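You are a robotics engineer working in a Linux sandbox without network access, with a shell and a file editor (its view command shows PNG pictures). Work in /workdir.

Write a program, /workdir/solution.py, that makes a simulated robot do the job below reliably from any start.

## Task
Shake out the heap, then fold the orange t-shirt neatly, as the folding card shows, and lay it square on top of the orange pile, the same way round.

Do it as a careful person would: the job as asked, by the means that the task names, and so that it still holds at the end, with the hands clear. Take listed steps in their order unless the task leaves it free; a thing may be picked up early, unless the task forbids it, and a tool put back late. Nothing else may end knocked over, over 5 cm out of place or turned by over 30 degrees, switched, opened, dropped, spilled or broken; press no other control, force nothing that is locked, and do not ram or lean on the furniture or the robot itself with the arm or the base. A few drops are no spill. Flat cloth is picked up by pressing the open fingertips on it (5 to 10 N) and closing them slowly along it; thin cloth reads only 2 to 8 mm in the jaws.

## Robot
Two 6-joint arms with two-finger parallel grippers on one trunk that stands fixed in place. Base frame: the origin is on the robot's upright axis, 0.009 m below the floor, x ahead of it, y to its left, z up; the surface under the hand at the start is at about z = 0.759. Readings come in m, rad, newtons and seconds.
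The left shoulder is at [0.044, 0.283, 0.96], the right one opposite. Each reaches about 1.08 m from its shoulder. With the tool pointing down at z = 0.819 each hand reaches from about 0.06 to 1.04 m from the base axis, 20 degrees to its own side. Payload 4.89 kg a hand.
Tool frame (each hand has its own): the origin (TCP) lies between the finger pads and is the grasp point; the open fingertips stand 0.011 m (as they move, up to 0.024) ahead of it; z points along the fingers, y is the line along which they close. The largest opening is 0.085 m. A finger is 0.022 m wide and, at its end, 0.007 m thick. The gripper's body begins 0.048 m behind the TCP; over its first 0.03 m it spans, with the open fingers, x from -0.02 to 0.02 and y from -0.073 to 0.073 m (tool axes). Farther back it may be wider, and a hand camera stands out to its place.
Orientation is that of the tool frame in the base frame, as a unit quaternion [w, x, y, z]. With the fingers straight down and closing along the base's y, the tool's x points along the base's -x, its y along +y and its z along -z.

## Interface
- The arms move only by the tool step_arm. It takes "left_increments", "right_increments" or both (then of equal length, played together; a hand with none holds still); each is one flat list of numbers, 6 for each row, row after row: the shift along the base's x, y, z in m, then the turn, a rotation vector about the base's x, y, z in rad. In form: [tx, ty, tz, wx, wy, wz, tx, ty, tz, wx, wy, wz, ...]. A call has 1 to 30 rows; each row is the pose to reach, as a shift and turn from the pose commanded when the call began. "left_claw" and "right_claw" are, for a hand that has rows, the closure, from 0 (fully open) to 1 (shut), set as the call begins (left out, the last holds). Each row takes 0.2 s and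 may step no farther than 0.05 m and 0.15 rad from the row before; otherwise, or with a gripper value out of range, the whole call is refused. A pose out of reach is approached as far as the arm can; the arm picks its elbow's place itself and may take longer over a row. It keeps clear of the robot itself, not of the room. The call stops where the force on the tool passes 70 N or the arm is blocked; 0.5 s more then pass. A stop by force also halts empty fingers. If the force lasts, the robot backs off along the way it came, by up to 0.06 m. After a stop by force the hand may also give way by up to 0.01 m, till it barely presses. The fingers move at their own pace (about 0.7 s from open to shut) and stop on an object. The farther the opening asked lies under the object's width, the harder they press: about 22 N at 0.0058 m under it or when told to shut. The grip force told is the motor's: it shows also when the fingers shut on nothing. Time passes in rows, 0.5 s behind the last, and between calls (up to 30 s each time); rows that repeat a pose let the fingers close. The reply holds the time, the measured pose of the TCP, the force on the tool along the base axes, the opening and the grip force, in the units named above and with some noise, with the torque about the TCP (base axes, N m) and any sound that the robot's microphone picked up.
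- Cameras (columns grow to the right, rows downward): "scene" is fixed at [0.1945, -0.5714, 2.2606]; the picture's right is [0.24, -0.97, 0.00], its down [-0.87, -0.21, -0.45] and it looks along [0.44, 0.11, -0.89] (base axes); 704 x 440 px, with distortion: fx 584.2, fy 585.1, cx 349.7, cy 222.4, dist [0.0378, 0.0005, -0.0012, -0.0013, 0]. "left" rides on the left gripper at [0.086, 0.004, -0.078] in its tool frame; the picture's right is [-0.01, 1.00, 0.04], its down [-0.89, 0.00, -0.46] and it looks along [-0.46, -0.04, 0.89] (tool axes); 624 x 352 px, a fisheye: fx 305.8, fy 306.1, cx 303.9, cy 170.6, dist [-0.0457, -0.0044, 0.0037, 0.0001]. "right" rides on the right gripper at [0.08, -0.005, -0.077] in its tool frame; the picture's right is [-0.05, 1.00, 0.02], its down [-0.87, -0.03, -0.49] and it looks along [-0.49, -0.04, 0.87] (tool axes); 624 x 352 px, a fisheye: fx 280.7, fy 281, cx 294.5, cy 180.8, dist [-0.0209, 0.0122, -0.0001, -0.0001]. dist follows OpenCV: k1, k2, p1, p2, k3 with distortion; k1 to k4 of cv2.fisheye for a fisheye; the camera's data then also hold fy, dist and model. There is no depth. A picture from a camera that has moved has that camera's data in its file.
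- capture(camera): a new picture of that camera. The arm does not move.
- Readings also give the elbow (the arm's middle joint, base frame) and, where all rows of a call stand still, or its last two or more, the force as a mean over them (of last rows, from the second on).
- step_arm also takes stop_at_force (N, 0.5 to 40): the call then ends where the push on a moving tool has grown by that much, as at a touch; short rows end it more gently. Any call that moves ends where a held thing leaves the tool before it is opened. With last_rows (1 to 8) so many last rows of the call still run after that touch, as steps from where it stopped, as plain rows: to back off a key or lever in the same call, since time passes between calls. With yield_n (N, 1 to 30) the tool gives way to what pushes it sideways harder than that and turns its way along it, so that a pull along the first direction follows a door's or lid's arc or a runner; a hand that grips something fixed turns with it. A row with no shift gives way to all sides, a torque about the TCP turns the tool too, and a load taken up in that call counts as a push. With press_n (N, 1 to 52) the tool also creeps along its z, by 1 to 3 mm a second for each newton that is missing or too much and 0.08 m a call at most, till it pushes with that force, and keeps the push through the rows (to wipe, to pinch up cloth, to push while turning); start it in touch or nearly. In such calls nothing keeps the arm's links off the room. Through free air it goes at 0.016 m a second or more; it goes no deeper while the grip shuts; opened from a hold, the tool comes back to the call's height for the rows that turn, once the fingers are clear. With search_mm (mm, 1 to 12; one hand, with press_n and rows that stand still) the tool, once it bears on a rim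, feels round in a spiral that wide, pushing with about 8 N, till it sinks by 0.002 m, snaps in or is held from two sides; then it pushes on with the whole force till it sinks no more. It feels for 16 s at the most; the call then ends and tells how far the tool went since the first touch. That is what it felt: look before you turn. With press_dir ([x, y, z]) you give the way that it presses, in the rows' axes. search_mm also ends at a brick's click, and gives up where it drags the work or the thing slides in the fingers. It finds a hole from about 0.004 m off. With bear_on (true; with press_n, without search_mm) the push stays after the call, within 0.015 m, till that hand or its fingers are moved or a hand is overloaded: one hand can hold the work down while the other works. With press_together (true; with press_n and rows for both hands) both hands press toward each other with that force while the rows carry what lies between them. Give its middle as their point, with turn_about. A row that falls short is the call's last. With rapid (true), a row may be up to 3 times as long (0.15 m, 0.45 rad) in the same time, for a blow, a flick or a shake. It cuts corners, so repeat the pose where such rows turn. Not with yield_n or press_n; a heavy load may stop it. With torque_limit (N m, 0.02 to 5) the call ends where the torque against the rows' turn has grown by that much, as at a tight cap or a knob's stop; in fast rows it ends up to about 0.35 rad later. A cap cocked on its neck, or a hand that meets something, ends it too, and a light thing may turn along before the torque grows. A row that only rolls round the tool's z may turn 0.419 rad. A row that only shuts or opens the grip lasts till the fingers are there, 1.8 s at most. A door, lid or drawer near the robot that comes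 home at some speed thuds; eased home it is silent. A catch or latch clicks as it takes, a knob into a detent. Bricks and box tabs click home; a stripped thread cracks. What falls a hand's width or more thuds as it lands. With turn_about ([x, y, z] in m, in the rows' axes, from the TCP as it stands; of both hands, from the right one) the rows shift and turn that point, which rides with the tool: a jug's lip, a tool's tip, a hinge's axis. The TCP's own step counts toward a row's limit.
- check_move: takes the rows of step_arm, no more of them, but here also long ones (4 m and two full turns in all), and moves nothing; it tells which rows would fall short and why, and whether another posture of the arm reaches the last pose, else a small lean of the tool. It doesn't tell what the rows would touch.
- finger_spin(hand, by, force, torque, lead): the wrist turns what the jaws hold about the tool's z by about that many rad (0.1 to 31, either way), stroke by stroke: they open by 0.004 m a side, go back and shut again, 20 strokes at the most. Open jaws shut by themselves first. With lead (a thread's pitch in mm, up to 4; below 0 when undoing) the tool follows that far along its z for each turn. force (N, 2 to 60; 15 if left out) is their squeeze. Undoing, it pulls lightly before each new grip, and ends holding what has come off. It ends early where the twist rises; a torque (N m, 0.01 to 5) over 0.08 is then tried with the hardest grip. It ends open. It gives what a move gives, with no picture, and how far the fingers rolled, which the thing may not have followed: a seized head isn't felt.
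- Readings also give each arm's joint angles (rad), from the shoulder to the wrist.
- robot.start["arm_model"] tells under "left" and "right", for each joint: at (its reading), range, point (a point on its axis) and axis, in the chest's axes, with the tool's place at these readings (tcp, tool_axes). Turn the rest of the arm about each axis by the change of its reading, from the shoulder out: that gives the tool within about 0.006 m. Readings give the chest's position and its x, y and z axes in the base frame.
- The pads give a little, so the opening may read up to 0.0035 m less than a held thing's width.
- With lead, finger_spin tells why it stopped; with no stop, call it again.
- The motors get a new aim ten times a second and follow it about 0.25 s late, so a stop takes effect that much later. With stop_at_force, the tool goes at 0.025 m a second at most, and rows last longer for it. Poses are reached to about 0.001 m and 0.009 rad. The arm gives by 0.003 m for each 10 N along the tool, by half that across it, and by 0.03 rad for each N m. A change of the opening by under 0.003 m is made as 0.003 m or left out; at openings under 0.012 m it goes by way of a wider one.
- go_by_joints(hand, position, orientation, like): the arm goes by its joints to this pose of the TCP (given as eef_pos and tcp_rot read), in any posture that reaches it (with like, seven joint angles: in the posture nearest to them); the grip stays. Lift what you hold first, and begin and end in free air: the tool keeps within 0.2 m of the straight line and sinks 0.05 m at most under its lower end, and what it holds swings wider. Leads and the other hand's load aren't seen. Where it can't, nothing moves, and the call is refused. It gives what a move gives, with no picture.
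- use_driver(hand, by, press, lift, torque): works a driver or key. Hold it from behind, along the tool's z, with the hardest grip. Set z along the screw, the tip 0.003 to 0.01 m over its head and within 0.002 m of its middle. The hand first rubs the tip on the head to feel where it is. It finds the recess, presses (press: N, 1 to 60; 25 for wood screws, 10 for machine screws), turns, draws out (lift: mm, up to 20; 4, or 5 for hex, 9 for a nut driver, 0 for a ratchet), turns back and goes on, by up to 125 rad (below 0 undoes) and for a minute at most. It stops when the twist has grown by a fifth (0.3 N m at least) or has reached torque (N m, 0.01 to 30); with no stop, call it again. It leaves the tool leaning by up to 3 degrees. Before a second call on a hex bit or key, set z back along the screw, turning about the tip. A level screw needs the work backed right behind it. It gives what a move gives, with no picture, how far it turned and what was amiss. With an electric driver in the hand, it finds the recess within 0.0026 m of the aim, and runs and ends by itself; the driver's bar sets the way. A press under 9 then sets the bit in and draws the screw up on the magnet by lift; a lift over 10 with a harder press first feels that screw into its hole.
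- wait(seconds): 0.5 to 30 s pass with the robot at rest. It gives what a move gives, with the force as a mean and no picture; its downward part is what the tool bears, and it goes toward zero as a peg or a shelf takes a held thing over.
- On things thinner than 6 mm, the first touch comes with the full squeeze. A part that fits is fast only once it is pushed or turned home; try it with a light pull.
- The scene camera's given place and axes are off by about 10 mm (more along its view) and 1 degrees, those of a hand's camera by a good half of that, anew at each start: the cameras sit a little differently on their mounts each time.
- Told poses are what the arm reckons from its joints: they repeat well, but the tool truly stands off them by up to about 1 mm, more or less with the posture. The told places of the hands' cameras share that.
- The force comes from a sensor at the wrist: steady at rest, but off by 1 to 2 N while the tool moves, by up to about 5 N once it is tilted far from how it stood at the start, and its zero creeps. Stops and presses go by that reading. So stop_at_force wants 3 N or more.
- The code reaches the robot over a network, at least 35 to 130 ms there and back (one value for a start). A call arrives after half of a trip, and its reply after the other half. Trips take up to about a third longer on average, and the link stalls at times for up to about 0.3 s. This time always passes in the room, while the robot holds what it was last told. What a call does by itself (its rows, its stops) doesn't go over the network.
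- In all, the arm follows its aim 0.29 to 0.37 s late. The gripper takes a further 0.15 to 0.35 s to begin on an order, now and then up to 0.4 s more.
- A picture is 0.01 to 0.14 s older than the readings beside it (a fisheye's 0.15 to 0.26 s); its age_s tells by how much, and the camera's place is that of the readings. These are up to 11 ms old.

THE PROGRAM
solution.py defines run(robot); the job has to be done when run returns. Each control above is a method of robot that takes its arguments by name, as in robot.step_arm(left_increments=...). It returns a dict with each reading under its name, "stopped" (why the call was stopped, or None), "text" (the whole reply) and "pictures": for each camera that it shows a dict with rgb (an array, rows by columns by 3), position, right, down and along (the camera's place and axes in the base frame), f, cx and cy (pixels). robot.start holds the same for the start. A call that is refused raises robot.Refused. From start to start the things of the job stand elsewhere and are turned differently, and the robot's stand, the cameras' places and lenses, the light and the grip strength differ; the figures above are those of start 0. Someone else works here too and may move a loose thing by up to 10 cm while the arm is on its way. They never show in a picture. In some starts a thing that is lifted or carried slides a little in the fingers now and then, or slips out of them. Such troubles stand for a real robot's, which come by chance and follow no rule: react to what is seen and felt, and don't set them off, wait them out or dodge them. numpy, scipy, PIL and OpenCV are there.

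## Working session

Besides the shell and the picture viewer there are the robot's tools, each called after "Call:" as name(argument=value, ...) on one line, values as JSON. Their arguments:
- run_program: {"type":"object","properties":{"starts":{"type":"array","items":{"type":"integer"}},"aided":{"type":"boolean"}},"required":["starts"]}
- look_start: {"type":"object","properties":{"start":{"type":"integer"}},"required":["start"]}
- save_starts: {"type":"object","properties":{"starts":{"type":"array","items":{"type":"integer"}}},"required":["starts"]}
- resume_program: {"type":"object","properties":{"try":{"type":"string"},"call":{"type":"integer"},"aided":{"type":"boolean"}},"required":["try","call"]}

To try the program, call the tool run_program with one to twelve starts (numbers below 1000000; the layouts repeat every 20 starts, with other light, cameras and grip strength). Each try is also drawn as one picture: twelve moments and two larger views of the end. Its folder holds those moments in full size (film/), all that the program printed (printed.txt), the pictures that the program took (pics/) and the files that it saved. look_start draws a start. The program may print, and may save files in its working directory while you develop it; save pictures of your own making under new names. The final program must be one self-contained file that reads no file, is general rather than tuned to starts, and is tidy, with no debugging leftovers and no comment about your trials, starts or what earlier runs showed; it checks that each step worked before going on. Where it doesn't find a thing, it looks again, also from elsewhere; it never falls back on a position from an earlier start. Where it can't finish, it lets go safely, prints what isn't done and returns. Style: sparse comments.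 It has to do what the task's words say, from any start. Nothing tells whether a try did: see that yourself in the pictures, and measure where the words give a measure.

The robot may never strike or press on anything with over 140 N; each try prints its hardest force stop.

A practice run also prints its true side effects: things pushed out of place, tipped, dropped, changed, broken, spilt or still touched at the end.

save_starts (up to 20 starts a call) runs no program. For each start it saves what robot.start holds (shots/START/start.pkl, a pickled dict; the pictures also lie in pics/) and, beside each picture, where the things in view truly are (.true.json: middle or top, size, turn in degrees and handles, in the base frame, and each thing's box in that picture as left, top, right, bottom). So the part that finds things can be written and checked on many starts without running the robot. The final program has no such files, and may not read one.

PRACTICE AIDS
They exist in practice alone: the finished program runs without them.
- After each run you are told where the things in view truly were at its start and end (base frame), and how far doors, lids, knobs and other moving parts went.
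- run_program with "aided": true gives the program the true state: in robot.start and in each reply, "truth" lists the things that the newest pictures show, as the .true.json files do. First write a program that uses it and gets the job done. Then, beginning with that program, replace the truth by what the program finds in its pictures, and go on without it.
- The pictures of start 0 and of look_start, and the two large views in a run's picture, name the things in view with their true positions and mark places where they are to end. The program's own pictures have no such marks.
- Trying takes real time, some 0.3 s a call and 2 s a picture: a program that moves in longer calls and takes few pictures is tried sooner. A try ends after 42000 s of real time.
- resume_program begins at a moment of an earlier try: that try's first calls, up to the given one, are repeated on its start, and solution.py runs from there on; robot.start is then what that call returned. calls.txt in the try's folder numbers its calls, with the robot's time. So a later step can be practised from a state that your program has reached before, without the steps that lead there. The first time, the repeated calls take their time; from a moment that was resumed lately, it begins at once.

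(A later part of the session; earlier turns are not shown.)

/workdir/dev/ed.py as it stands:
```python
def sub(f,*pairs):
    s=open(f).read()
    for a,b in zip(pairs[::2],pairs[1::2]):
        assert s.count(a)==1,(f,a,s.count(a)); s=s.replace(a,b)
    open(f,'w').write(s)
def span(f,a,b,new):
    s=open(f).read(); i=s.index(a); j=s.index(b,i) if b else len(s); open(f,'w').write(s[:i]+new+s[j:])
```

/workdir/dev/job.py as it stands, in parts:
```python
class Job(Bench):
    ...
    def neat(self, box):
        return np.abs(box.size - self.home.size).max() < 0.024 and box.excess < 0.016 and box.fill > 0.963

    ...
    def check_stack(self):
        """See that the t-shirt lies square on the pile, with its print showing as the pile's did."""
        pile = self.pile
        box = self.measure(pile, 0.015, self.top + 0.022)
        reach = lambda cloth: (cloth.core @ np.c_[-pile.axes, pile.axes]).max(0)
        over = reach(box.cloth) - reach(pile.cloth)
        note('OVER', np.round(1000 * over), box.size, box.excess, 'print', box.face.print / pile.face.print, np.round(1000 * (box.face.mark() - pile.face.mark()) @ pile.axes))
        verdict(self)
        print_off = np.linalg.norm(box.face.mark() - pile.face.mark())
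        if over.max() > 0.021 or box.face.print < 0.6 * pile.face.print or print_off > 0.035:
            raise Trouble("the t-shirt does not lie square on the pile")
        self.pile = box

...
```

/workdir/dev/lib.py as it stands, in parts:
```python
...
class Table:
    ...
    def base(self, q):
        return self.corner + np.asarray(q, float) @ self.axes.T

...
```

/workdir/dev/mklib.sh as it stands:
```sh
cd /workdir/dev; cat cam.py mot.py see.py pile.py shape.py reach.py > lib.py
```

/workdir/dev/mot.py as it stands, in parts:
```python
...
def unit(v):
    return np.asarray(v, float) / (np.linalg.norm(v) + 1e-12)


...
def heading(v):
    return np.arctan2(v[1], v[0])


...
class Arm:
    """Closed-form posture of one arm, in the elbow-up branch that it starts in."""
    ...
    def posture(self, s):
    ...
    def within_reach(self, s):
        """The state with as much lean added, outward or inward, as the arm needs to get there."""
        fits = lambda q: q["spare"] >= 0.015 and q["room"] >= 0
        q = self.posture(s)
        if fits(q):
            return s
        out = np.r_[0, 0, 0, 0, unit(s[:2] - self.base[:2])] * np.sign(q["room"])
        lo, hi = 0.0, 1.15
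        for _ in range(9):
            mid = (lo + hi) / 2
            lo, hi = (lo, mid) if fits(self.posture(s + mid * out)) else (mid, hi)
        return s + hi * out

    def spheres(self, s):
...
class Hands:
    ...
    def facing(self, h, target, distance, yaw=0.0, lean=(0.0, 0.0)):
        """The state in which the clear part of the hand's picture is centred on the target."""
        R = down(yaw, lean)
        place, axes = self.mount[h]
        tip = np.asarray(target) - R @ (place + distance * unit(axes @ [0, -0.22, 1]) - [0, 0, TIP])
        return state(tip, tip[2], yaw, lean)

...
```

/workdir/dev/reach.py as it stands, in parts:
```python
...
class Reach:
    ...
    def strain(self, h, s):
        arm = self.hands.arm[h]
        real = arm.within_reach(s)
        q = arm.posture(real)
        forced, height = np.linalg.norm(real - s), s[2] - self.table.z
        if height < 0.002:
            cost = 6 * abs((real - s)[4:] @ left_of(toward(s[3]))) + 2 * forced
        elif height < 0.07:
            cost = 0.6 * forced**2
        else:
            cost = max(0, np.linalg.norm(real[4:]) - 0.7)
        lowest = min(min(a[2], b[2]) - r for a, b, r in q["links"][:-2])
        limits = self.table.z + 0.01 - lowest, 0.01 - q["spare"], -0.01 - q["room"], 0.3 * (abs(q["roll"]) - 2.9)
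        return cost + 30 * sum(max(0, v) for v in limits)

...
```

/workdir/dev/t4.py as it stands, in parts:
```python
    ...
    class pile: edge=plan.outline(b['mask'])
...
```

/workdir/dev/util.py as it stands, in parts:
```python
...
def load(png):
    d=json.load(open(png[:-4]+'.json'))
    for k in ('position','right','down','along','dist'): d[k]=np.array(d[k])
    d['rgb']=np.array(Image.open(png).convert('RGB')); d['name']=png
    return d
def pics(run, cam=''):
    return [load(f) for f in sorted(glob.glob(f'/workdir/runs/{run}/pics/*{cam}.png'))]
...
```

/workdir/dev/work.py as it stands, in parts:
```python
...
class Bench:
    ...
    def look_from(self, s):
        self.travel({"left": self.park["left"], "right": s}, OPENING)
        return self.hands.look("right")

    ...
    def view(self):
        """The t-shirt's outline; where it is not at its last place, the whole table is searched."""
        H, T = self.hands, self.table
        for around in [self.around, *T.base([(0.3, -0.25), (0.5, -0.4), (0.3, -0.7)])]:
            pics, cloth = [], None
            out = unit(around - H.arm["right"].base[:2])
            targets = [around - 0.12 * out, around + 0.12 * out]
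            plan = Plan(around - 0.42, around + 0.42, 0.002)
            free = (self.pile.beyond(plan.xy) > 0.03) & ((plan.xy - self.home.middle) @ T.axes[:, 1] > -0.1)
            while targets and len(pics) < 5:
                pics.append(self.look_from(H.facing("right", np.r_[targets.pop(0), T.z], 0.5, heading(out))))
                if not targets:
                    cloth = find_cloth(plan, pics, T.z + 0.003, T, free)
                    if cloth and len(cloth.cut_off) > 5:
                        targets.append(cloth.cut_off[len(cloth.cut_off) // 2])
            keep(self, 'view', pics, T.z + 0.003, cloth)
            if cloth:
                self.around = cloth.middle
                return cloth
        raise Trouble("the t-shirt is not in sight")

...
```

View /workdir/pics/a.png

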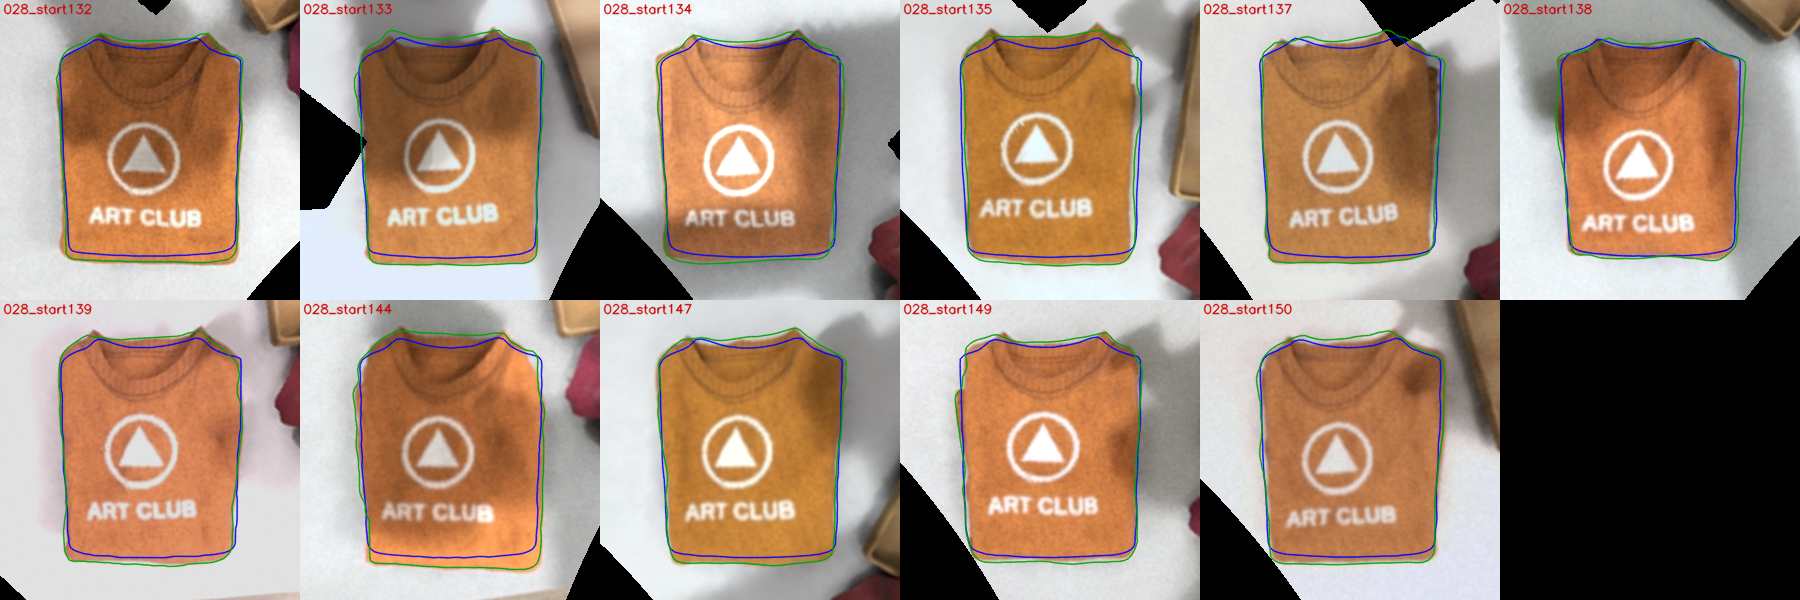

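```bash
cd /workdir/dev && python3 replay.py 028_start136 2>/dev/null | head; python3 - <<'E'
from ed import *
sub('mot.py','''        """The state with as much lean added, outward or inward, as the arm needs to get there."""
''','''        """The state with as much lean added as the arm needs to get there; drawn back where that is not enough."""
''','''        return s + hi * out
''','''        s = s + min(hi, 1.3 - s @ out) * out
        short = max(0, 0.005 - self.posture(s)["spare"])
        return s + np.r_[1.1 * short * unit(self.base - s[:3]), 0, 0, 0]
''')
sub('reach.py','''        forced, height = np.linalg.norm(real - s), s[2] - self.table.z
''','''        short, forced = np.linalg.norm((real - s)[:3]), np.linalg.norm((real - s)[4:])
        height = s[2] - self.table.z
''','return cost + 30 * sum(max(0, v) for v in limits)','return cost + 30 * (short + sum(max(0, v) for v in limits))')
E
sh mklib.sh; python3 - <<'E'
from util import *; from lib import *; from fake import Fake
np.set_printoptions(precision=3,suppress=True,linewidth=200)
st=pickle.load(open('/workdir/shots/136/start.pkl','rb')); a=Arm(st['arm_model']['right'],np.array(st['chest position']))
for s in ([0.895,0.294,1.149,0.72,0,0],[0.885,0.285,1.146,0.72,0.874,0.747],[1.1,0.5,1.15,0.7,0,0],[1.0,0.4,0.75,0.7,0,0],[0.8,0.2,1.15,0.7,0,0],[0.2,-0.42,0.8,0,0,0]):
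    s=np.array(s)
    for i in range(3):
        s=a.within_reach(s); q=a.posture(s); print(s,round(q['spare'],4),round(q['room'],3))
    print()
o=unit(np.array([0.895,0.294])-a.base[:2])
for z in (0.75,1.15): print([round(float(a.posture(np.r_[0.895,0.294,z,0.7,l*o])['spare']),3) for l in np.arange(0,2.01,0.2)])
E
```

```text
box [ 0.563 -0.373] [0.207 0.173] 0.007 1.0
box [ 0.566 -0.375] [0.212 0.175] 0.006 0.994
far look [0.895 0.294 1.149 0.72  0.    0.   ] [0.874 0.747] -0.013
  diverged /071_right.png right 0.016
  diverged /091_right.png left 0.278
[0.88  0.281 1.146 0.72  0.874 0.747] 0.007 0.426
[0.88  0.281 1.146 0.72  0.988 0.845] 0.0162 0.415
[0.88  0.281 1.146 0.72  0.988 0.845] 0.0162 0.415

[0.885 0.285 1.146 0.72  0.988 0.845] 0.0099 0.42
[0.885 0.285 1.146 0.72  0.988 0.845] 0.0099 0.42
[0.885 0.285 1.146 0.72  0.988 0.845] 0.0099 0.42

[0.852 0.28  1.105 0.7   0.861 0.762] 0.0382 0.4
[0.852 0.28  1.105 0.7   0.861 0.762] 0.0382 0.4
[0.852 0.28  1.105 0.7   0.861 0.762] 0.0382 0.4

[0.868 0.285 0.78  0.7   0.867 0.756] 0.0231 0.416
[0.868 0.285 0.78  0.7   0.867 0.756] 0.0231 0.416
[0.868 0.285 0.78  0.7   0.867 0.756] 0.0231 0.416

[0.8   0.2   1.15  0.7   0.465 0.39 ] 0.0153 0.411
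[0.8   0.2   1.15  0.7   0.465 0.39 ] 0.0153 0.411
[0.8   0.2   1.15  0.7   0.465 0.39 ] 0.0153 0.411

[ 0.2   -0.42   0.8    0.    -0.487  0.   ] 0.6369 0.0
[ 0.2   -0.42   0.8    0.    -0.487  0.   ] 0.6369 0.0
[ 0.2   -0.42   0.8    0.    -0.487  0.   ] 0.6369 0.0

[-0.175, -0.123, -0.077, -0.04, -0.016, -0.007, -0.013, -0.033, -0.067, -0.111, -0.162]
[-0.273, -0.216, -0.161, -0.109, -0.065, -0.031, -0.009, -0.003, -0.012, -0.035, -0.071]
```

```bash
cd /workdir/dev && python3 replay.py 028_start144 2>&1 | tail -14; python3 ev2.py 028_start144; python3 - <<'E'
import numpy as np
# end truths: shirt middle, hem corners, neck, pile middle
D={120:([0.638,-0.564],[[0.715,-0.611],[0.672,-0.644]],[0.716,-0.655],[0.645,-0.567]),121:([0.427,-0.502],[[0.521,-0.474],[0.524,-0.524]],[0.542,-0.499],[0.444,-0.502]),122:([0.547,-0.649],[[0.666,-0.661],[0.601,-0.72]],[0.637,-0.714],[0.552,-0.657]),123:([0.503,-0.565],[[0.574,-0.493],[0.588,-0.546]],[0.605,-0.51],[0.518,-0.563]),124:([0.376,-0.426],[[0.48,-0.401],[0.48,-0.472]],[0.491,-0.436],[0.394,-0.433]),125:([0.433,-0.603],[[0.515,-0.554],[0.525,-0.612]],[0.552,-0.586],[0.448,-0.602]),126:([0.432,-0.623],[[0.525,-0.585],[0.538,-0.643]],[0.546,-0.598],[0.45,-0.619]),127:([0.57,-0.701],[[0.638,-0.636],[0.66,-0.694]],[0.681,-0.648],[0.582,-0.692]),128:([0.397,-0.389],[[0.476,-0.326],[0.469,-0.405]],[0.498,-0.344],[0.412,-0.384]),129:([0.468,-0.483],[[0.526,-0.419],[0.557,-0.481]],[0.575,-0.433],[0.471,-0.481]),130:([0.495,-0.635],[[0.591,-0.654],[0.568,-0.697]],[0.605,-0.682],[0.507,-0.642]),131:([0.52,-0.595],[[0.624,-0.58],[0.609,-0.635]],[0.632,-0.593],[0.528,-0.6]),
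132:([0.448,-0.348],[[0.547,-0.363],[0.522,-0.421]],[0.552,-0.406],[0.461,-0.355]),133:([0.537,-0.531],[[0.634,-0.537],[0.611,-0.59]],[0.647,-0.569],[0.547,-0.536]),134:([0.501,-0.827],[[0.555,-0.745],[0.605,-0.816]],[0.59,-0.76],[0.51,-0.818]),135:([0.587,-0.381],[[0.671,-0.343],[0.671,-0.386]],[0.703,-0.345],[0.596,-0.377]),137:([0.436,-0.61],[[0.502,-0.548],[0.533,-0.6]],[0.532,-0.539],[0.449,-0.607]),138:([0.613,-0.741],[[0.716,-0.798],[0.644,-0.842]],[0.69,-0.825],[0.614,-0.752]),139:([0.409,-0.527],[[0.5,-0.499],[0.489,-0.553]],[0.528,-0.531],[0.416,-0.525]),144:([0.365,-0.435],[[0.444,-0.396],[0.415,-0.497]],[0.49,-0.457],[0.384,-0.435]),147:([0.569,-0.691],[[0.632,-0.616],[0.655,-0.664]],[0.671,-0.628],[0.579,-0.689]),149:([0.464,-0.483],[[0.52,-0.426],[0.556,-0.489]],[0.573,-0.444],[0.471,-0.481]),150:([0.496,-0.639],[[0.598,-0.637],[0.575,-0.704]],[0.611,-0.671],[0.509,-0.641])}
for k,v in D.items():
    m,h,n,p=map(np.array,v); u=(n-p)/np.linalg.norm(n-p)
    print(k,'middle',round(1000*(m-p)@u),'neck',round(1000*(n-p)@u),'hem',np.round(1000*(h-p)@u),'neck-hem',round(1000*(n-h.mean(0))@u))
E
```

```text
box [ 0.386 -0.438] [0.206 0.171] 0.006 1.001
box [ 0.384 -0.438] [0.211 0.177] 0.008 0.998
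far look [0.785 0.226 1.124 0.741 0.    0.   ] [0.436 0.388] 0.016
  diverged s/093_left.png left 0.015
cut off ['/09', '094'] 126 [ 0.598 -0.023] [ 0.692 -0.004]
box [0.658 0.016] [0.213 0.17 ] 0.007 0.991
box [ 0.384 -0.438] [0.211 0.178] 0.006 0.994
box [ 0.68  -0.013] [0.214 0.174] 0.006 0.987
box [ 0.445 -0.284] [0.213 0.173] 0.007 0.993
box [ 0.442 -0.28 ] [0.237 0.184] 0.01 0.982
box [ 0.377 -0.433] [0.234 0.184] 0.006 0.973
017_right.png 5 pile [ 0.387 -0.438] -0.1 [0.208 0.171] 0.006 0.999
046_right.png 5 pile [ 0.386 -0.438] -0.1 [0.209 0.171] 0.006 0.994
164_right.png 5 packet [0.653 0.015] 0.22 [0.21  0.164] 0.005 0.994
176_right.png 5 pile [ 0.386 -0.437] -0.1 [0.209 0.171] 0.007 0.999
201_right.png 3 packet [ 0.681 -0.018] -0.76 [0.21  0.174] 0.007 0.989
207_right.png 5 pile [ 0.448 -0.281] -0.67 [0.207 0.171] 0.006 0.996
235_right.png 5 pile [ 0.444 -0.276] -0.69 [0.23  0.183] 0.009 0.989
250_right.png 5 pile [ 0.381 -0.433] -0.18 [0.233 0.177] 0.006 0.976
120 middle -7 neck 113 hem [78. 77.] neck-hem 36
121 middle -17 neck 98 hem [78. 79.] neck-hem 19
122 middle -9 neck 102 hem [97. 76.] neck-hem 16
123 middle -14 neck 102 hem [84. 69.] neck-hem 25
124 middle -18 neck 97 hem [85. 87.] neck-hem 11
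125 middle -15 neck 105 hem [74. 75.] neck-hem 31
126 middle -18 neck 98 hem [81. 81.] neck-hem 18
127 middle -15 neck 108 hem [74. 70.] neck-hem 36
128 middle -16 neck 95 hem [82. 43.] neck-hem 32
129 middle -4 neck 115 hem [76. 78.] neck-hem 38
130 middle -14 neck 106 hem [82. 77.] neck-hem 26
131 middle -8 neck 104 hem [97. 78.] neck-hem 16
132 middle -15 neck 104 hem [79. 85.] neck-hem 22
133 middle -11 neck 105 hem [83. 78.] neck-hem 25
134 middle -13 neck 99 hem [79. 78.] neck-hem 20
135 middle -10 neck 112 hem [82. 69.] neck-hem 36
137 middle -12 neck 107 hem [78. 69.] neck-hem 33
138 middle -8 neck 105 hem [105.  84.] neck-hem 11
139 middle -7 neck 112 hem [82. 74.] neck-hem 34
144 middle -19 neck 108 hem [51. 43.] neck-hem 61
147 middle -9 neck 110 hem [85. 77.] neck-hem 30
149 middle -7 neck 109 hem [65. 77.] neck-hem 38
150 middle -13 neck 106 hem [84. 81.] neck-hem 24
```

View /workdir/pics/a.png

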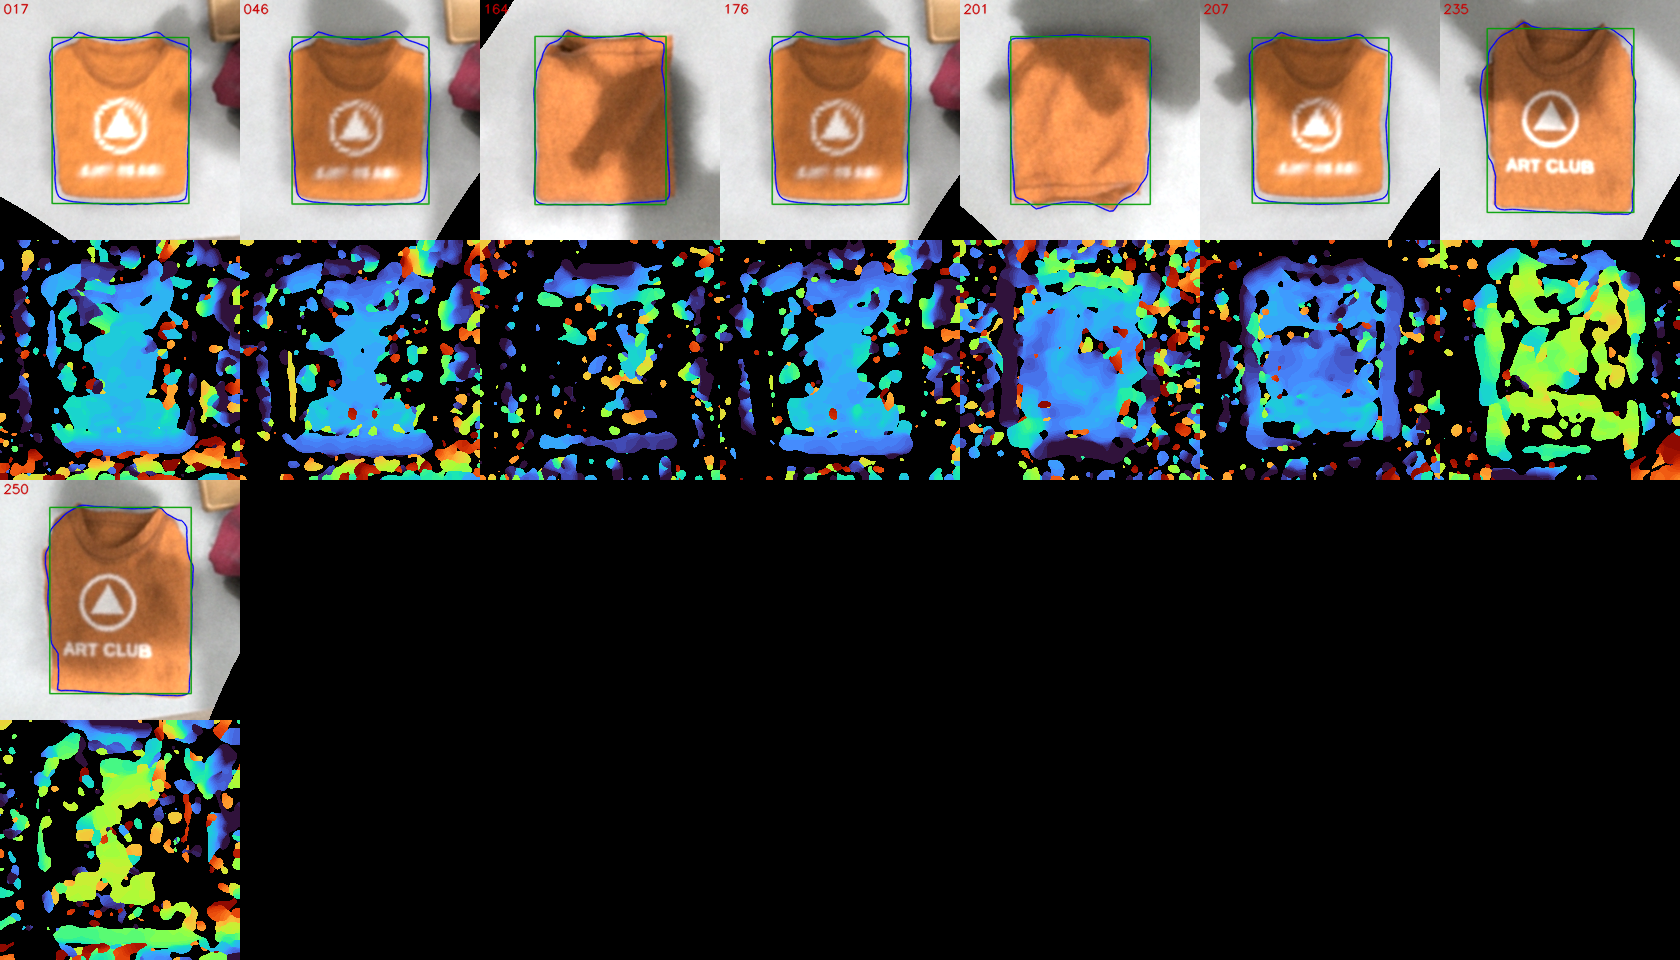

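```bash
cd /workdir/dev && python3 tidy.py && cp ../solution.py /tmp/mid.py && cp tidy_026.txt /tmp/before.py
for a in 0 2 7 14 15 16 18; do for s in /tmp/before.py /tmp/mid.py; do (echo $a $s $(SOL=$s python3 fake.py $a 2>&1 | tail -2)) & done; wait; done
python3 - <<'E'
from ed import *
sub('work.py','''                pics.append(self.look_from(H.facing("right", np.r_[targets.pop(0), T.z], 0.5, heading(out))))
''','''                s = H.facing("right", np.r_[targets.pop(0), T.z], 0.5, heading(out))
                pics.append(self.look_from(H.arm["right"].drawn_back(s, -0.1)))
''')
sub('mot.py','''        s = s + min(hi, 1.3 - s @ out) * out
        short = max(0, 0.005 - self.posture(s)["spare"])
        return''','''        return self.drawn_back(s + min(hi, 1.3 - s @ out) * out, 0.005)

    def drawn_back(self, s, spare):
        """The state moved toward the shoulder until the arm has so much of its length to spare."""
        short = max(0, spare - self.posture(s)["spare"])
        return''')
sub('job.py','box.excess < 0.016','box.excess < 0.02',
'''        if over.max() > 0.021 or box.face.print''','''        flush = over.max() < 0.021 and (box.size - pile.size).max() < 0.027
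        if not flush or box.face.print''')
E
python3 tidy.py v; for a in 15 16; do python3 fake.py $a | tail -2 & done; wait
```

```text
1570 lines; 0 over 120
0 /tmp/before.py Done: the t-shirt lies folded on the orange pile. sim 383 a48e7701
0 /tmp/mid.py Done: the t-shirt lies folded on the orange pile. sim 383 a48e7701
2 /tmp/before.py Done: the t-shirt lies folded on the orange pile. sim 350 0b39268b
2 /tmp/mid.py Done: the t-shirt lies folded on the orange pile. sim 350 0b39268b
7 /tmp/before.py Done: the t-shirt lies folded on the orange pile. sim 396 a0537881
7 /tmp/mid.py Done: the t-shirt lies folded on the orange pile. sim 396 a0537881
14 /tmp/before.py Done: the t-shirt lies folded on the orange pile. sim 383 919e16c9
14 /tmp/mid.py Done: the t-shirt lies folded on the orange pile. sim 383 919e16c9
15 /tmp/before.py Done: the t-shirt lies folded on the orange pile. sim 329 782e3f98
15 /tmp/mid.py Done: the t-shirt lies folded on the orange pile. sim 329 782e3f98
16 /tmp/before.py Done: the t-shirt lies folded on the orange pile. sim 328 75d0c29b
16 /tmp/mid.py Done: the t-shirt lies folded on the orange pile. sim 328 75d0c29b
18 /tmp/before.py Done: the t-shirt lies folded on the orange pile. sim 359 903cd5f4
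18 /tmp/mid.py Done: the t-shirt lies folded on the orange pile. sim 359 903cd5f4
1575 lines; 0 over 120
Done: the t-shirt lies folded on the orange pile.
sim 328 e6818592
Done: the t-shirt lies folded on the orange pile.
sim 327 6b9d1e22
```

```bash
cd /workdir && cp solution.py dev/tidy_b.txt && diff dev/tidy_026.txt solution.py
```

```text
172c172
<         """The state with as much lean added, outward or inward, as the arm needs to get there."""
---
>         """The state with as much lean added as the arm needs to get there; drawn back where that is not enough."""
182c182,187
<         return s + hi * out
---
>         return self.drawn_back(s + min(hi, 1.3 - s @ out) * out, 0.005)
> 
>     def drawn_back(self, s, spare):
>         """The state moved toward the shoulder until the arm has so much of its length to spare."""
>         short = max(0, spare - self.posture(s)["spare"])
>         return s + np.r_[1.1 * short * unit(self.base - s[:3]), 0, 0, 0]
793c798,799
<         forced, height = np.linalg.norm(real - s), s[2] - self.table.z
---
>         short, forced = np.linalg.norm((real - s)[:3]), np.linalg.norm((real - s)[4:])
>         height = s[2] - self.table.z
802c808
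<         return cost + 30 * sum(max(0, v) for v in limits)
---
>         return cost + 30 * (short + sum(max(0, v) for v in limits))
1082c1088,1089
<                 pics.append(self.look_from(H.facing("right", np.r_[targets.pop(0), T.z], 0.5, heading(out))))
---
>                 s = H.facing("right", np.r_[targets.pop(0), T.z], 0.5, heading(out))
>                 pics.append(self.look_from(H.arm["right"].drawn_back(s, -0.1)))
1419c1426
<         return np.abs(box.size - self.home.size).max() < 0.024 and box.excess < 0.016 and box.fill > 0.963
---
>         return np.abs(box.size - self.home.size).max() < 0.024 and box.excess < 0.02 and box.fill > 0.963
1466c1473,1474
<         if over.max() > 0.021 or box.face.print < 0.6 * pile.face.print or print_off > 0.035:
---
>         flush = over.max() < 0.021 and (box.size - pile.size).max() < 0.027
>         if not flush or box.face.print < 0.6 * pile.face.print or print_off > 0.035:
```

Call:
run_program(starts=[136,155,156,160,161,162,163,164,165,166,167,168])

```text
start 136: the program ran to its end; ended at 445 s after 234 calls; force stops 0; side effects: none; picture: runs/030_start136/film.png
truly, at the start (base frame, m): orange t-shirt middle [0.807, 0.24, 0.788], its own corners (two of the hem, then the upper outer ends) [[0.878, 0.276, 0.758], [0.815, 0.24, 0.758], [0.723, 0.312, 0.758], [0.888, 0.191, 0.758]], the middle of its top edge [0.721, 0.228, 0.762], 20% lying open; folded orange t-shirt middle [0.571, -0.373, 0.786]; folded orange t-shirt middle [0.571, -0.373, 0.766]
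truly, at the end (base frame, m): orange t-shirt middle [0.556, -0.383, 0.804], its own corners (two of the hem, then the upper outer ends) [[0.629, -0.315, 0.805], [0.648, -0.379, 0.803], [0.583, -0.339, 0.805], [0.608, -0.41, 0.811]], the middle of its top edge [0.67, -0.343, 0.799], 28% lying open; folded orange t-shirt middle [0.564, -0.375, 0.783]; folded orange t-shirt middle [0.566, -0.376, 0.765]; red drape middle [0.469, -0.636, 0.775], its own corners [[0.435, -0.623, 0.757], [0.396, -0.696, 0.774], [0.548, -0.686, 0.757], [0.483, -0.545, 0.757]], 28% lying open
truly, parts that move: light switch rocker turns from -7 (shut) to 7 (open) degrees: 7 at the start, 7 to 7 on the way, 7 at the end; door lever turns from 0 (shut) to 40 (open) degrees: -0 at the start, -0 to -0 on the way, -0 at the end
Done: the t-shirt lies folded on the orange pile.

start 155: the program ran to its end; ended at 443 s after 235 calls; force stops 0; side effects: none; picture: runs/030_start155/film.png
truly, at the start (base frame, m): orange t-shirt middle [0.811, 0.252, 0.783], its own corners (two of the hem, then the upper outer ends) [[0.877, 0.296, 0.753], [0.819, 0.253, 0.752], [0.719, 0.312, 0.752], [0.897, 0.214, 0.752]], the middle of its top edge [0.728, 0.229, 0.756], 20% lying open
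truly, at the end (base frame, m): orange t-shirt middle [0.586, -0.38, 0.8], its own corners (two of the hem, then the upper outer ends) [[0.68, -0.309, 0.798], [0.667, -0.388, 0.799], [0.603, -0.317, 0.794], [0.649, -0.426, 0.807]], the middle of its top edge [0.694, -0.338, 0.794], 25% lying open; folded orange t-shirt middle [0.597, -0.376, 0.778]; folded orange t-shirt middle [0.598, -0.377, 0.76]; red drape middle [0.497, -0.632, 0.77], its own corners [[0.463, -0.621, 0.752], [0.426, -0.695, 0.768], [0.577, -0.681, 0.752], [0.508, -0.542, 0.752]], 28% lying open
truly, parts that move: light switch rocker turns from -7 (shut) to 7 (open) degrees: 7 at the start, 7 to 7 on the way, 7 at the end; door lever turns from 0 (shut) to 40 (open) degrees: -0 at the start, -0 to -0 on the way, -0 at the end
Done: the t-shirt lies folded on the orange pile.

start 156: the program ran to its end; ended at 448 s after 234 calls; force stops 0; side effects: none; picture: runs/030_start156/film.png
truly, at the start (base frame, m): orange t-shirt middle [0.807, 0.24, 0.788], its own corners (two of the hem, then the upper outer ends) [[0.878, 0.275, 0.758], [0.815, 0.239, 0.758], [0.723, 0.311, 0.758], [0.888, 0.191, 0.758]], the middle of its top edge [0.721, 0.228, 0.762], 20% lying open
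truly, at the end (base frame, m): orange t-shirt middle [0.555, -0.379, 0.803], its own corners (two of the hem, then the upper outer ends) [[0.63, -0.305, 0.801], [0.661, -0.378, 0.803], [0.557, -0.325, 0.8], [0.591, -0.415, 0.799]], the middle of its top edge [0.664, -0.331, 0.799], 27% lying open; folded orange t-shirt middle [0.568, -0.374, 0.783]; folded orange t-shirt middle [0.569, -0.375, 0.765]; red drape middle [0.469, -0.636, 0.775], its own corners [[0.435, -0.623, 0.757], [0.396, -0.696, 0.774], [0.548, -0.687, 0.757], [0.483, -0.545, 0.757]], 28% lying open
truly, parts that move: light switch rocker turns from -7 (shut) to 7 (open) degrees: 7 at the start, 7 to 7 on the way, 7 at the end; door lever turns from 0 (shut) to 40 (open) degrees: -0 at the start, -0 to -0 on the way, -0 at the end
Done: the t-shirt lies folded on the orange pile.

start 160: the program ran to its end; ended at 481 s after 248 calls; force stops 0; side effects: none; picture: runs/030_start160/film.png
truly, at the start (base frame, m): orange t-shirt middle [0.8, -0.05, 0.791], its own corners (two of the hem, then the upper outer ends) [[0.872, -0.017, 0.761], [0.807, -0.051, 0.761], [0.718, 0.024, 0.76], [0.879, -0.102, 0.76]], the middle of its top edge [0.713, -0.059, 0.764], 20% lying open; folded orange t-shirt middle [0.645, -0.574, 0.789]; light switch rocker middle [1.045, -0.032, 1.202], turned to 7.0 degrees (shut -7.0, open 7.0); folded orange t-shirt middle [0.645, -0.574, 0.769]
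truly, at the end (base frame, m): orange t-shirt middle [0.633, -0.558, 0.807], its own corners (two of the hem, then the upper outer ends) [[0.712, -0.622, 0.813], [0.677, -0.652, 0.81], [0.681, -0.528, 0.798], [0.603, -0.624, 0.814]], the middle of its top edge [0.711, -0.647, 0.806], 26% lying open; folded orange t-shirt middle [0.638, -0.569, 0.786]; folded orange t-shirt middle [0.64, -0.571, 0.768]
truly, parts that move: light switch rocker turns from -7 (shut) to 7 (open) degrees: 7 at the start, 7 to 7 on the way, 7 at the end; door lever turns from 0 (shut) to 40 (open) degrees: -0 at the start, -0 to -0 on the way, -0 at the end
Done: the t-shirt lies folded on the orange pile.

start 161: the program ran to its end; ended at 402 s after 217 calls; force stops 0; side effects: none; picture: runs/030_start161/film.png
truly, at the start (base frame, m): orange t-shirt middle [0.742, 0.011, 0.79], its own corners (two of the hem, then the upper outer ends) [[0.82, -0.002, 0.76], [0.748, 0.006, 0.76], [0.716, 0.118, 0.759], [0.778, -0.076, 0.759]], the middle of its top edge [0.666, 0.052, 0.763], 20% lying open
truly, at the end (base frame, m): orange t-shirt middle [0.424, -0.505, 0.803], its own corners (two of the hem, then the upper outer ends) [[0.516, -0.49, 0.813], [0.513, -0.513, 0.809], [0.454, -0.451, 0.797], [0.461, -0.562, 0.805]], the middle of its top edge [0.538, -0.501, 0.8], 25% lying open; folded orange t-shirt middle [0.437, -0.501, 0.783]; folded orange t-shirt middle [0.439, -0.502, 0.767]
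truly, parts that move: light switch rocker turns from -7 (shut) to 7 (open) degrees: 7 at the start, 7 to 7 on the way, 7 at the end
Done: the t-shirt lies folded on the orange pile.

start 162: the program ran to its end; ended at 452 s after 245 calls; force stops 0; side effects: none; picture: runs/030_start162/film.png
truly, at the start (base frame, m): orange t-shirt middle [0.776, -0.144, 0.781], its own corners (two of the hem, then the upper outer ends) [[0.855, -0.15, 0.751], [0.782, -0.148, 0.75], [0.74, -0.039, 0.75], [0.82, -0.227, 0.75]], the middle of its top edge [0.696, -0.11, 0.754], 21% lying open; light switch rocker middle [1.002, -0.14, 1.192], turned to 7.0 degrees (shut -7.0, open 7.0)
truly, at the end (base frame, m): orange t-shirt middle [0.544, -0.652, 0.797], its own corners (two of the hem, then the upper outer ends) [[0.642, -0.681, 0.794], [0.603, -0.733, 0.792], [0.598, -0.629, 0.795], [0.545, -0.723, 0.805]], the middle of its top edge [0.628, -0.72, 0.791], 25% lying open; folded orange t-shirt middle [0.552, -0.659, 0.776]; folded orange t-shirt middle [0.554, -0.661, 0.758]
truly, parts that move: light switch rocker turns from -7 (shut) to 7 (open) degrees: 7 at the start, 7 to 7 on the way, 7 at the end; door lever turns from 0 (shut) to 40 (open) degrees: -0 at the start, -0 to -0 on the way, -0 at the end
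Done: the t-shirt lies folded on the orange pile.

start 163: the program ran to its end; ended at 784 s after 435 calls; force stops 0; side effects: none; picture: runs/030_start163/film.png
truly, at the start (base frame, m): orange t-shirt middle [0.722, 0.014, 0.785], its own corners (two of the hem, then the upper outer ends) [[0.801, 0.004, 0.755], [0.728, 0.009, 0.755], [0.692, 0.12, 0.755], [0.762, -0.072, 0.755]], the middle of its top edge [0.644, 0.051, 0.759], 20% lying open; door lever middle [1.015, 0.405, 1.024], turned to -0.0 degrees (shut 0.0, open 40.0)
truly, at the end (base frame, m): orange t-shirt middle [0.512, -0.572, 0.801], its own corners (two of the hem, then the upper outer ends) [[0.562, -0.492, 0.792], [0.59, -0.567, 0.801], [0.502, -0.519, 0.794], [0.58, -0.62, 0.811]], the middle of its top edge [0.616, -0.517, 0.796], 26% lying open; folded orange t-shirt middle [0.521, -0.567, 0.78]; folded orange t-shirt middle [0.522, -0.568, 0.762]
truly, parts that move: door lever turns from 0 (shut) to 40 (open) degrees: -0 at the start, -0 to -0 on the way, -0 at the end; light switch rocker turns from -7 (shut) to 7 (open) degrees: 7 at the start, 7 to 7 on the way, 7 at the end
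Done: the t-shirt lies folded on the orange pile.

start 164: the program ran to its end; ended at 410 s after 218 calls; force stops 0; side effects: none; picture: runs/030_start164/film.png
truly, at the start (base frame, m): orange t-shirt middle [0.737, 0.188, 0.773], its own corners (two of the hem, then the upper outer ends) [[0.816, 0.179, 0.743], [0.743, 0.183, 0.743], [0.705, 0.294, 0.743], [0.778, 0.103, 0.743]], the middle of its top edge [0.658, 0.225, 0.747], 20% lying open
truly, at the end (base frame, m): orange t-shirt middle [0.372, -0.435, 0.789], its own corners (two of the hem, then the upper outer ends) [[0.466, -0.425, 0.799], [0.467, -0.469, 0.79], [0.403, -0.389, 0.785], [0.374, -0.49, 0.793]], the middle of its top edge [0.484, -0.445, 0.79], 26% lying open; folded orange t-shirt middle [0.388, -0.437, 0.768]; folded orange t-shirt middle [0.388, -0.438, 0.75]
truly, parts that move: light switch rocker turns from -7 (shut) to 7 (open) degrees: 7 at the start, 7 to 7 on the way, 7 at the end; door lever turns from 0 (shut) to 40 (open) degrees: -0 at the start, -0 to -0 on the way, -0 at the end
Done: the t-shirt lies folded on the orange pile.

start 165: the program ran to its end; ended at 446 s after 235 calls; force stops 0; side effects: none; picture: runs/030_start165/film.png
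truly, at the start (base frame, m): orange t-shirt middle [0.744, -0.053, 0.784], its own corners (two of the hem, then the upper outer ends) [[0.822, -0.07, 0.754], [0.75, -0.058, 0.754], [0.723, 0.055, 0.753], [0.776, -0.142, 0.753]], the middle of its top edge [0.67, -0.008, 0.757], 21% lying open; door lever middle [1.027, 0.368, 1.023], turned to -0.0 degrees (shut 0.0, open 40.0); light switch rocker middle [0.991, -0.043, 1.195], turned to 7.0 degrees (shut -7.0, open 7.0)
truly, at the end (base frame, m): orange t-shirt middle [0.433, -0.6, 0.799], its own corners (two of the hem, then the upper outer ends) [[0.51, -0.572, 0.802], [0.522, -0.614, 0.798], [0.455, -0.545, 0.8], [0.482, -0.662, 0.804]], the middle of its top edge [0.548, -0.58, 0.795], 26% lying open; folded orange t-shirt middle [0.447, -0.6, 0.779]; folded orange t-shirt middle [0.447, -0.602, 0.761]
truly, parts that move: door lever turns from 0 (shut) to 40 (open) degrees: -0 at the start, -0 to -0 on the way, -0 at the end; light switch rocker turns from -7 (shut) to 7 (open) degrees: 7 at the start, 7 to 7 on the way, 7 at the end
Done: the t-shirt lies folded on the orange pile.

start 166: the program ran to its end; ended at 445 s after 236 calls; force stops 0; side effects: none; picture: runs/030_start166/film.png
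truly, at the start (base frame, m): orange t-shirt middle [0.809, -0.059, 0.774], its own corners (two of the hem, then the upper outer ends) [[0.888, -0.048, 0.743], [0.816, -0.062, 0.743], [0.753, 0.036, 0.743], [0.869, -0.131, 0.743]], the middle of its top edge [0.724, -0.042, 0.747], 21% lying open
truly, at the end (base frame, m): orange t-shirt middle [0.434, -0.622, 0.789], its own corners (two of the hem, then the upper outer ends) [[0.524, -0.601, 0.784], [0.531, -0.633, 0.787], [0.46, -0.582, 0.789], [0.489, -0.664, 0.794]], the middle of its top edge [0.549, -0.595, 0.784], 27% lying open; folded orange t-shirt middle [0.445, -0.62, 0.768]; folded orange t-shirt middle [0.446, -0.621, 0.751]
truly, parts that move: light switch rocker turns from -7 (shut) to 7 (open) degrees: 7 at the start, 7 to 7 on the way, 7 at the end; door lever turns from 0 (shut) to 40 (open) degrees: -0 at the start, -0 to -0 on the way, -0 at the end
Done: the t-shirt lies folded on the orange pile.

start 167: the program ran to its end; ended at 464 s after 245 calls; force stops 0; side effects: none; picture: runs/030_start167/film.png
truly, at the start (base frame, m): orange t-shirt middle [0.864, -0.165, 0.772], its own corners (two of the hem, then the upper outer ends) [[0.939, -0.19, 0.741], [0.869, -0.171, 0.741], [0.855, -0.055, 0.741], [0.886, -0.256, 0.741]], the middle of its top edge [0.794, -0.112, 0.745], 20% lying open
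truly, at the end (base frame, m): orange t-shirt middle [0.573, -0.69, 0.787], its own corners (two of the hem, then the upper outer ends) [[0.648, -0.621, 0.788], [0.682, -0.678, 0.784], [0.583, -0.621, 0.784], [0.634, -0.726, 0.792]], the middle of its top edge [0.671, -0.633, 0.782], 26% lying open; folded orange t-shirt middle [0.584, -0.688, 0.767]; folded orange t-shirt middle [0.585, -0.69, 0.749]
truly, parts that move: light switch rocker turns from -7 (shut) to 7 (open) degrees: 7 at the start, 7 to 7 on the way, 7 at the end; door lever turns from 0 (shut) to 40 (open) degrees: -0 at the start, -0 to -0 on the way, -0 at the end
Done: the t-shirt lies folded on the orange pile.

start 168: the program ran to its end; ended at 464 s after 253 calls; force stops 0; side effects: none; picture: runs/030_start168/film.png
truly, at the start (base frame, m): orange t-shirt middle [0.706, 0.231, 0.79], its own corners (two of the hem, then the upper outer ends) [[0.785, 0.223, 0.759], [0.712, 0.227, 0.759], [0.673, 0.337, 0.759], [0.748, 0.147, 0.759]], the middle of its top edge [0.627, 0.267, 0.763], 20% lying open; folded orange t-shirt middle [0.417, -0.383, 0.788]; folded orange t-shirt middle [0.417, -0.383, 0.768]
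truly, at the end (base frame, m): orange t-shirt middle [0.399, -0.387, 0.806], its own corners (two of the hem, then the upper outer ends) [[0.478, -0.322, 0.807], [0.494, -0.369, 0.814], [0.401, -0.332, 0.8], [0.462, -0.423, 0.811]], the middle of its top edge [0.502, -0.341, 0.802], 27% lying open; folded orange t-shirt middle [0.413, -0.384, 0.785]; folded orange t-shirt middle [0.413, -0.386, 0.767]; red drape middle [0.399, -0.644, 0.777], its own corners [[0.367, -0.629, 0.759], [0.322, -0.698, 0.775], [0.474, -0.701, 0.759], [0.42, -0.555, 0.759]], 28% lying open
truly, parts that move: light switch rocker turns from -7 (shut) to 7 (open) degrees: 7 at the start, 7 to 7 on the way, 7 at the end; door lever turns from 0 (shut) to 40 (open) degrees: -0 at the start, -0 to -0 on the way, -0 at the end
Done: the t-shirt lies folded on the orange pile.
```

```bash
cd /workdir/dev && diff -q tidy_b.txt ../solution.py; ls ../runs | tail -15; cat ev.py; python3 ev.py $(cd ../runs; ls -d 030_*)
```

```text
028_start147
028_start149
028_start150
030_start136
030_start155
030_start156
030_start160
030_start161
030_start162
030_start163
030_start164
030_start165
030_start166
030_start167
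030_start168
"""ev.py runs : pile at the start against the stack at the end, from the pictures that the tidy program took"""
import sys
from st3d import *
from multiprocessing import Pool
class Rp(Plan):
    def __init__(s,c,a,r,res):
        super().__init__((-r,-r),(r,r),res); s.c,s.A=c,turn2(a); s.xy=s.xy@s.A.T+c
    def pixel(s,xy): return super().pixel((np.asarray(xy)-s.c)@s.A)
def one(run):
    k=int(run.split('start')[1]); P=withtool(pics(run)[3:],k%20)
    for p in P: p['told']=p['position'],cam_axes(p)
    z=np.median([p['position'][2] for p in P[-3:]])-0.42; T=Table(P[:4],z)
    lev=[abs(p['position'][2]-z-0.42)<0.012 and p['along'][2]<-0.93 for p in P]
    i=next(i for i in range(4,len(P)) if P[i]['position'][2]>z+0.5 and abs(P[i+1]['position'][2]-z-0.35)<0.03)
    def box(Q,c,a,top):
        plan=Plan(c-0.27,c+0.27,0.0015)
        return Box(find_cloth(plan,Q,z+0.015,T),a,find_cloth(plan,Q[1:2],z+top,T))
    def group(Q):
        pos=[q['position'][:2] for q in Q]
        j=max(j for j in range(1,len(Q)-1) if np.linalg.norm(pos[j]-(pos[j-1]+pos[j+1])/2)<0.03 and np.linalg.norm(pos[j]-pos[j-1])>0.08)
        return Q[j-1:j+4]
    G=group(P[4:i]); b=box(G,G[1]['position'][:2],0,0.037)
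    fix,top=calibrate(P[i:i+7],np.r_[b.face.middle,z+0.037]); top-=z
    P=[corrected(p,fix) if p['camera']=='right' else p for p in P]
    G=[p for p in P[i+7:i+12] if np.linalg.norm(p['position'][:2]-b.middle)<0.2]
    a=box(G,b.middle,heading(b.face.middle-b.face.mark()),top)
    G=group(P[-5:]); e=box(G,G[1]['position'][:2],a.angle,top+0.022)
    own=lambda B:(B.cloth.edge-B.middle)@B.axes
    ext=lambda B:np.ptp((B.cloth.core-B.middle)@B.axes,axis=0)
    mm=lambda v:np.round(1000*np.array(v)).astype(int).tolist()
    R=Rp(e.middle,e.angle,0.15,0.001); Z,Q=sweep(R,G,np.arange(z+0.02,z+0.1,0.002))
    core=(e.beyond(R.xy)<-0.012)&(Q>0.15); h=Z[core]-z-top
    txt=f'{run} pile {mm(a.size)} stack {mm(e.size)} extent grew {mm(ext(e)-ext(a))} moved {mm(np.linalg.norm(e.middle-a.middle))} turned {np.degrees(wrap(e.angle-a.angle)):.0f} print off {mm((e.face.mark()-e.middle)@e.axes-(a.face.mark()-a.middle)@a.axes)} top 5/50/98% {mm(np.percentile(h,(5,50,98))) if len(h) else None}'
    return txt,paint(R,mosaic(R,G[1:2],z+top+0.022,T)[0],[own(a)@e.axes.T+e.middle,e.cloth.edge],text=run),cv2.imread(sorted(glob.glob(f'/workdir/runs/{run}/film/*.png'))[-1])[...,::-1]
if __name__=='__main__':
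    with Pool(2) as p: R=p.map(one,sys.argv[1:])
    for r in R: print(r[0])
    grid([r[1] for r in R],6); grid([r[2] for r in R],3,'/workdir/pics/b.png')
030_start136 pile [212, 176] stack [228, 180] extent grew [16, 12] moved 7 turned -3 print off [4, 4] top 5/50/98% [21, 29, 37]
030_start155 pile [211, 175] stack [220, 168] extent grew [14, 3] moved 5 turned -2 print off [0, 5] top 5/50/98% [23, 33, 45]
030_start156 pile [212, 176] stack [225, 173] extent grew [13, 8] moved 3 turned -2 print off [1, 7] top 5/50/98% [21, 27, 35]
030_start160 pile [211, 174] stack [218, 179] extent grew [6, 5] moved 4 turned 0 print off [-6, 5] top 5/50/98% [21, 29, 37]
030_start161 pile [212, 176] stack [221, 170] extent grew [7, -3] moved 5 turned -0 print off [-4, 5] top 5/50/98% [21, 29, 37]
030_start162 pile [210, 173] stack [214, 175] extent grew [4, 7] moved 9 turned 1 print off [-3, 0] top 5/50/98% [17, 27, 51]
030_start163 pile [215, 173] stack [225, 171] extent grew [8, 2] moved 7 turned 1 print off [1, 5] top 5/50/98% [19, 33, 43]
030_start164 pile [211, 175] stack [219, 173] extent grew [9, -1] moved 4 turned -2 print off [-4, 4] top 5/50/98% [18, 26, 34]
030_start165 pile [212, 175] stack [223, 170] extent grew [12, -1] moved 9 turned -2 print off [5, 8] top 5/50/98% [20, 28, 40]
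030_start166 pile [212, 175] stack [226, 172] extent grew [15, 2] moved 6 turned -2 print off [0, 11] top 5/50/98% [17, 25, 37]
030_start167 pile [213, 174] stack [223, 172] extent grew [10, 4] moved 7 turned -1 print off [-2, 4] top 5/50/98% [24, 34, 40]
030_start168 pile [212, 176] stack [221, 177] extent grew [5, 5] moved 9 turned 1 print off [1, 4] top 5/50/98% [21, 25, 33]
```

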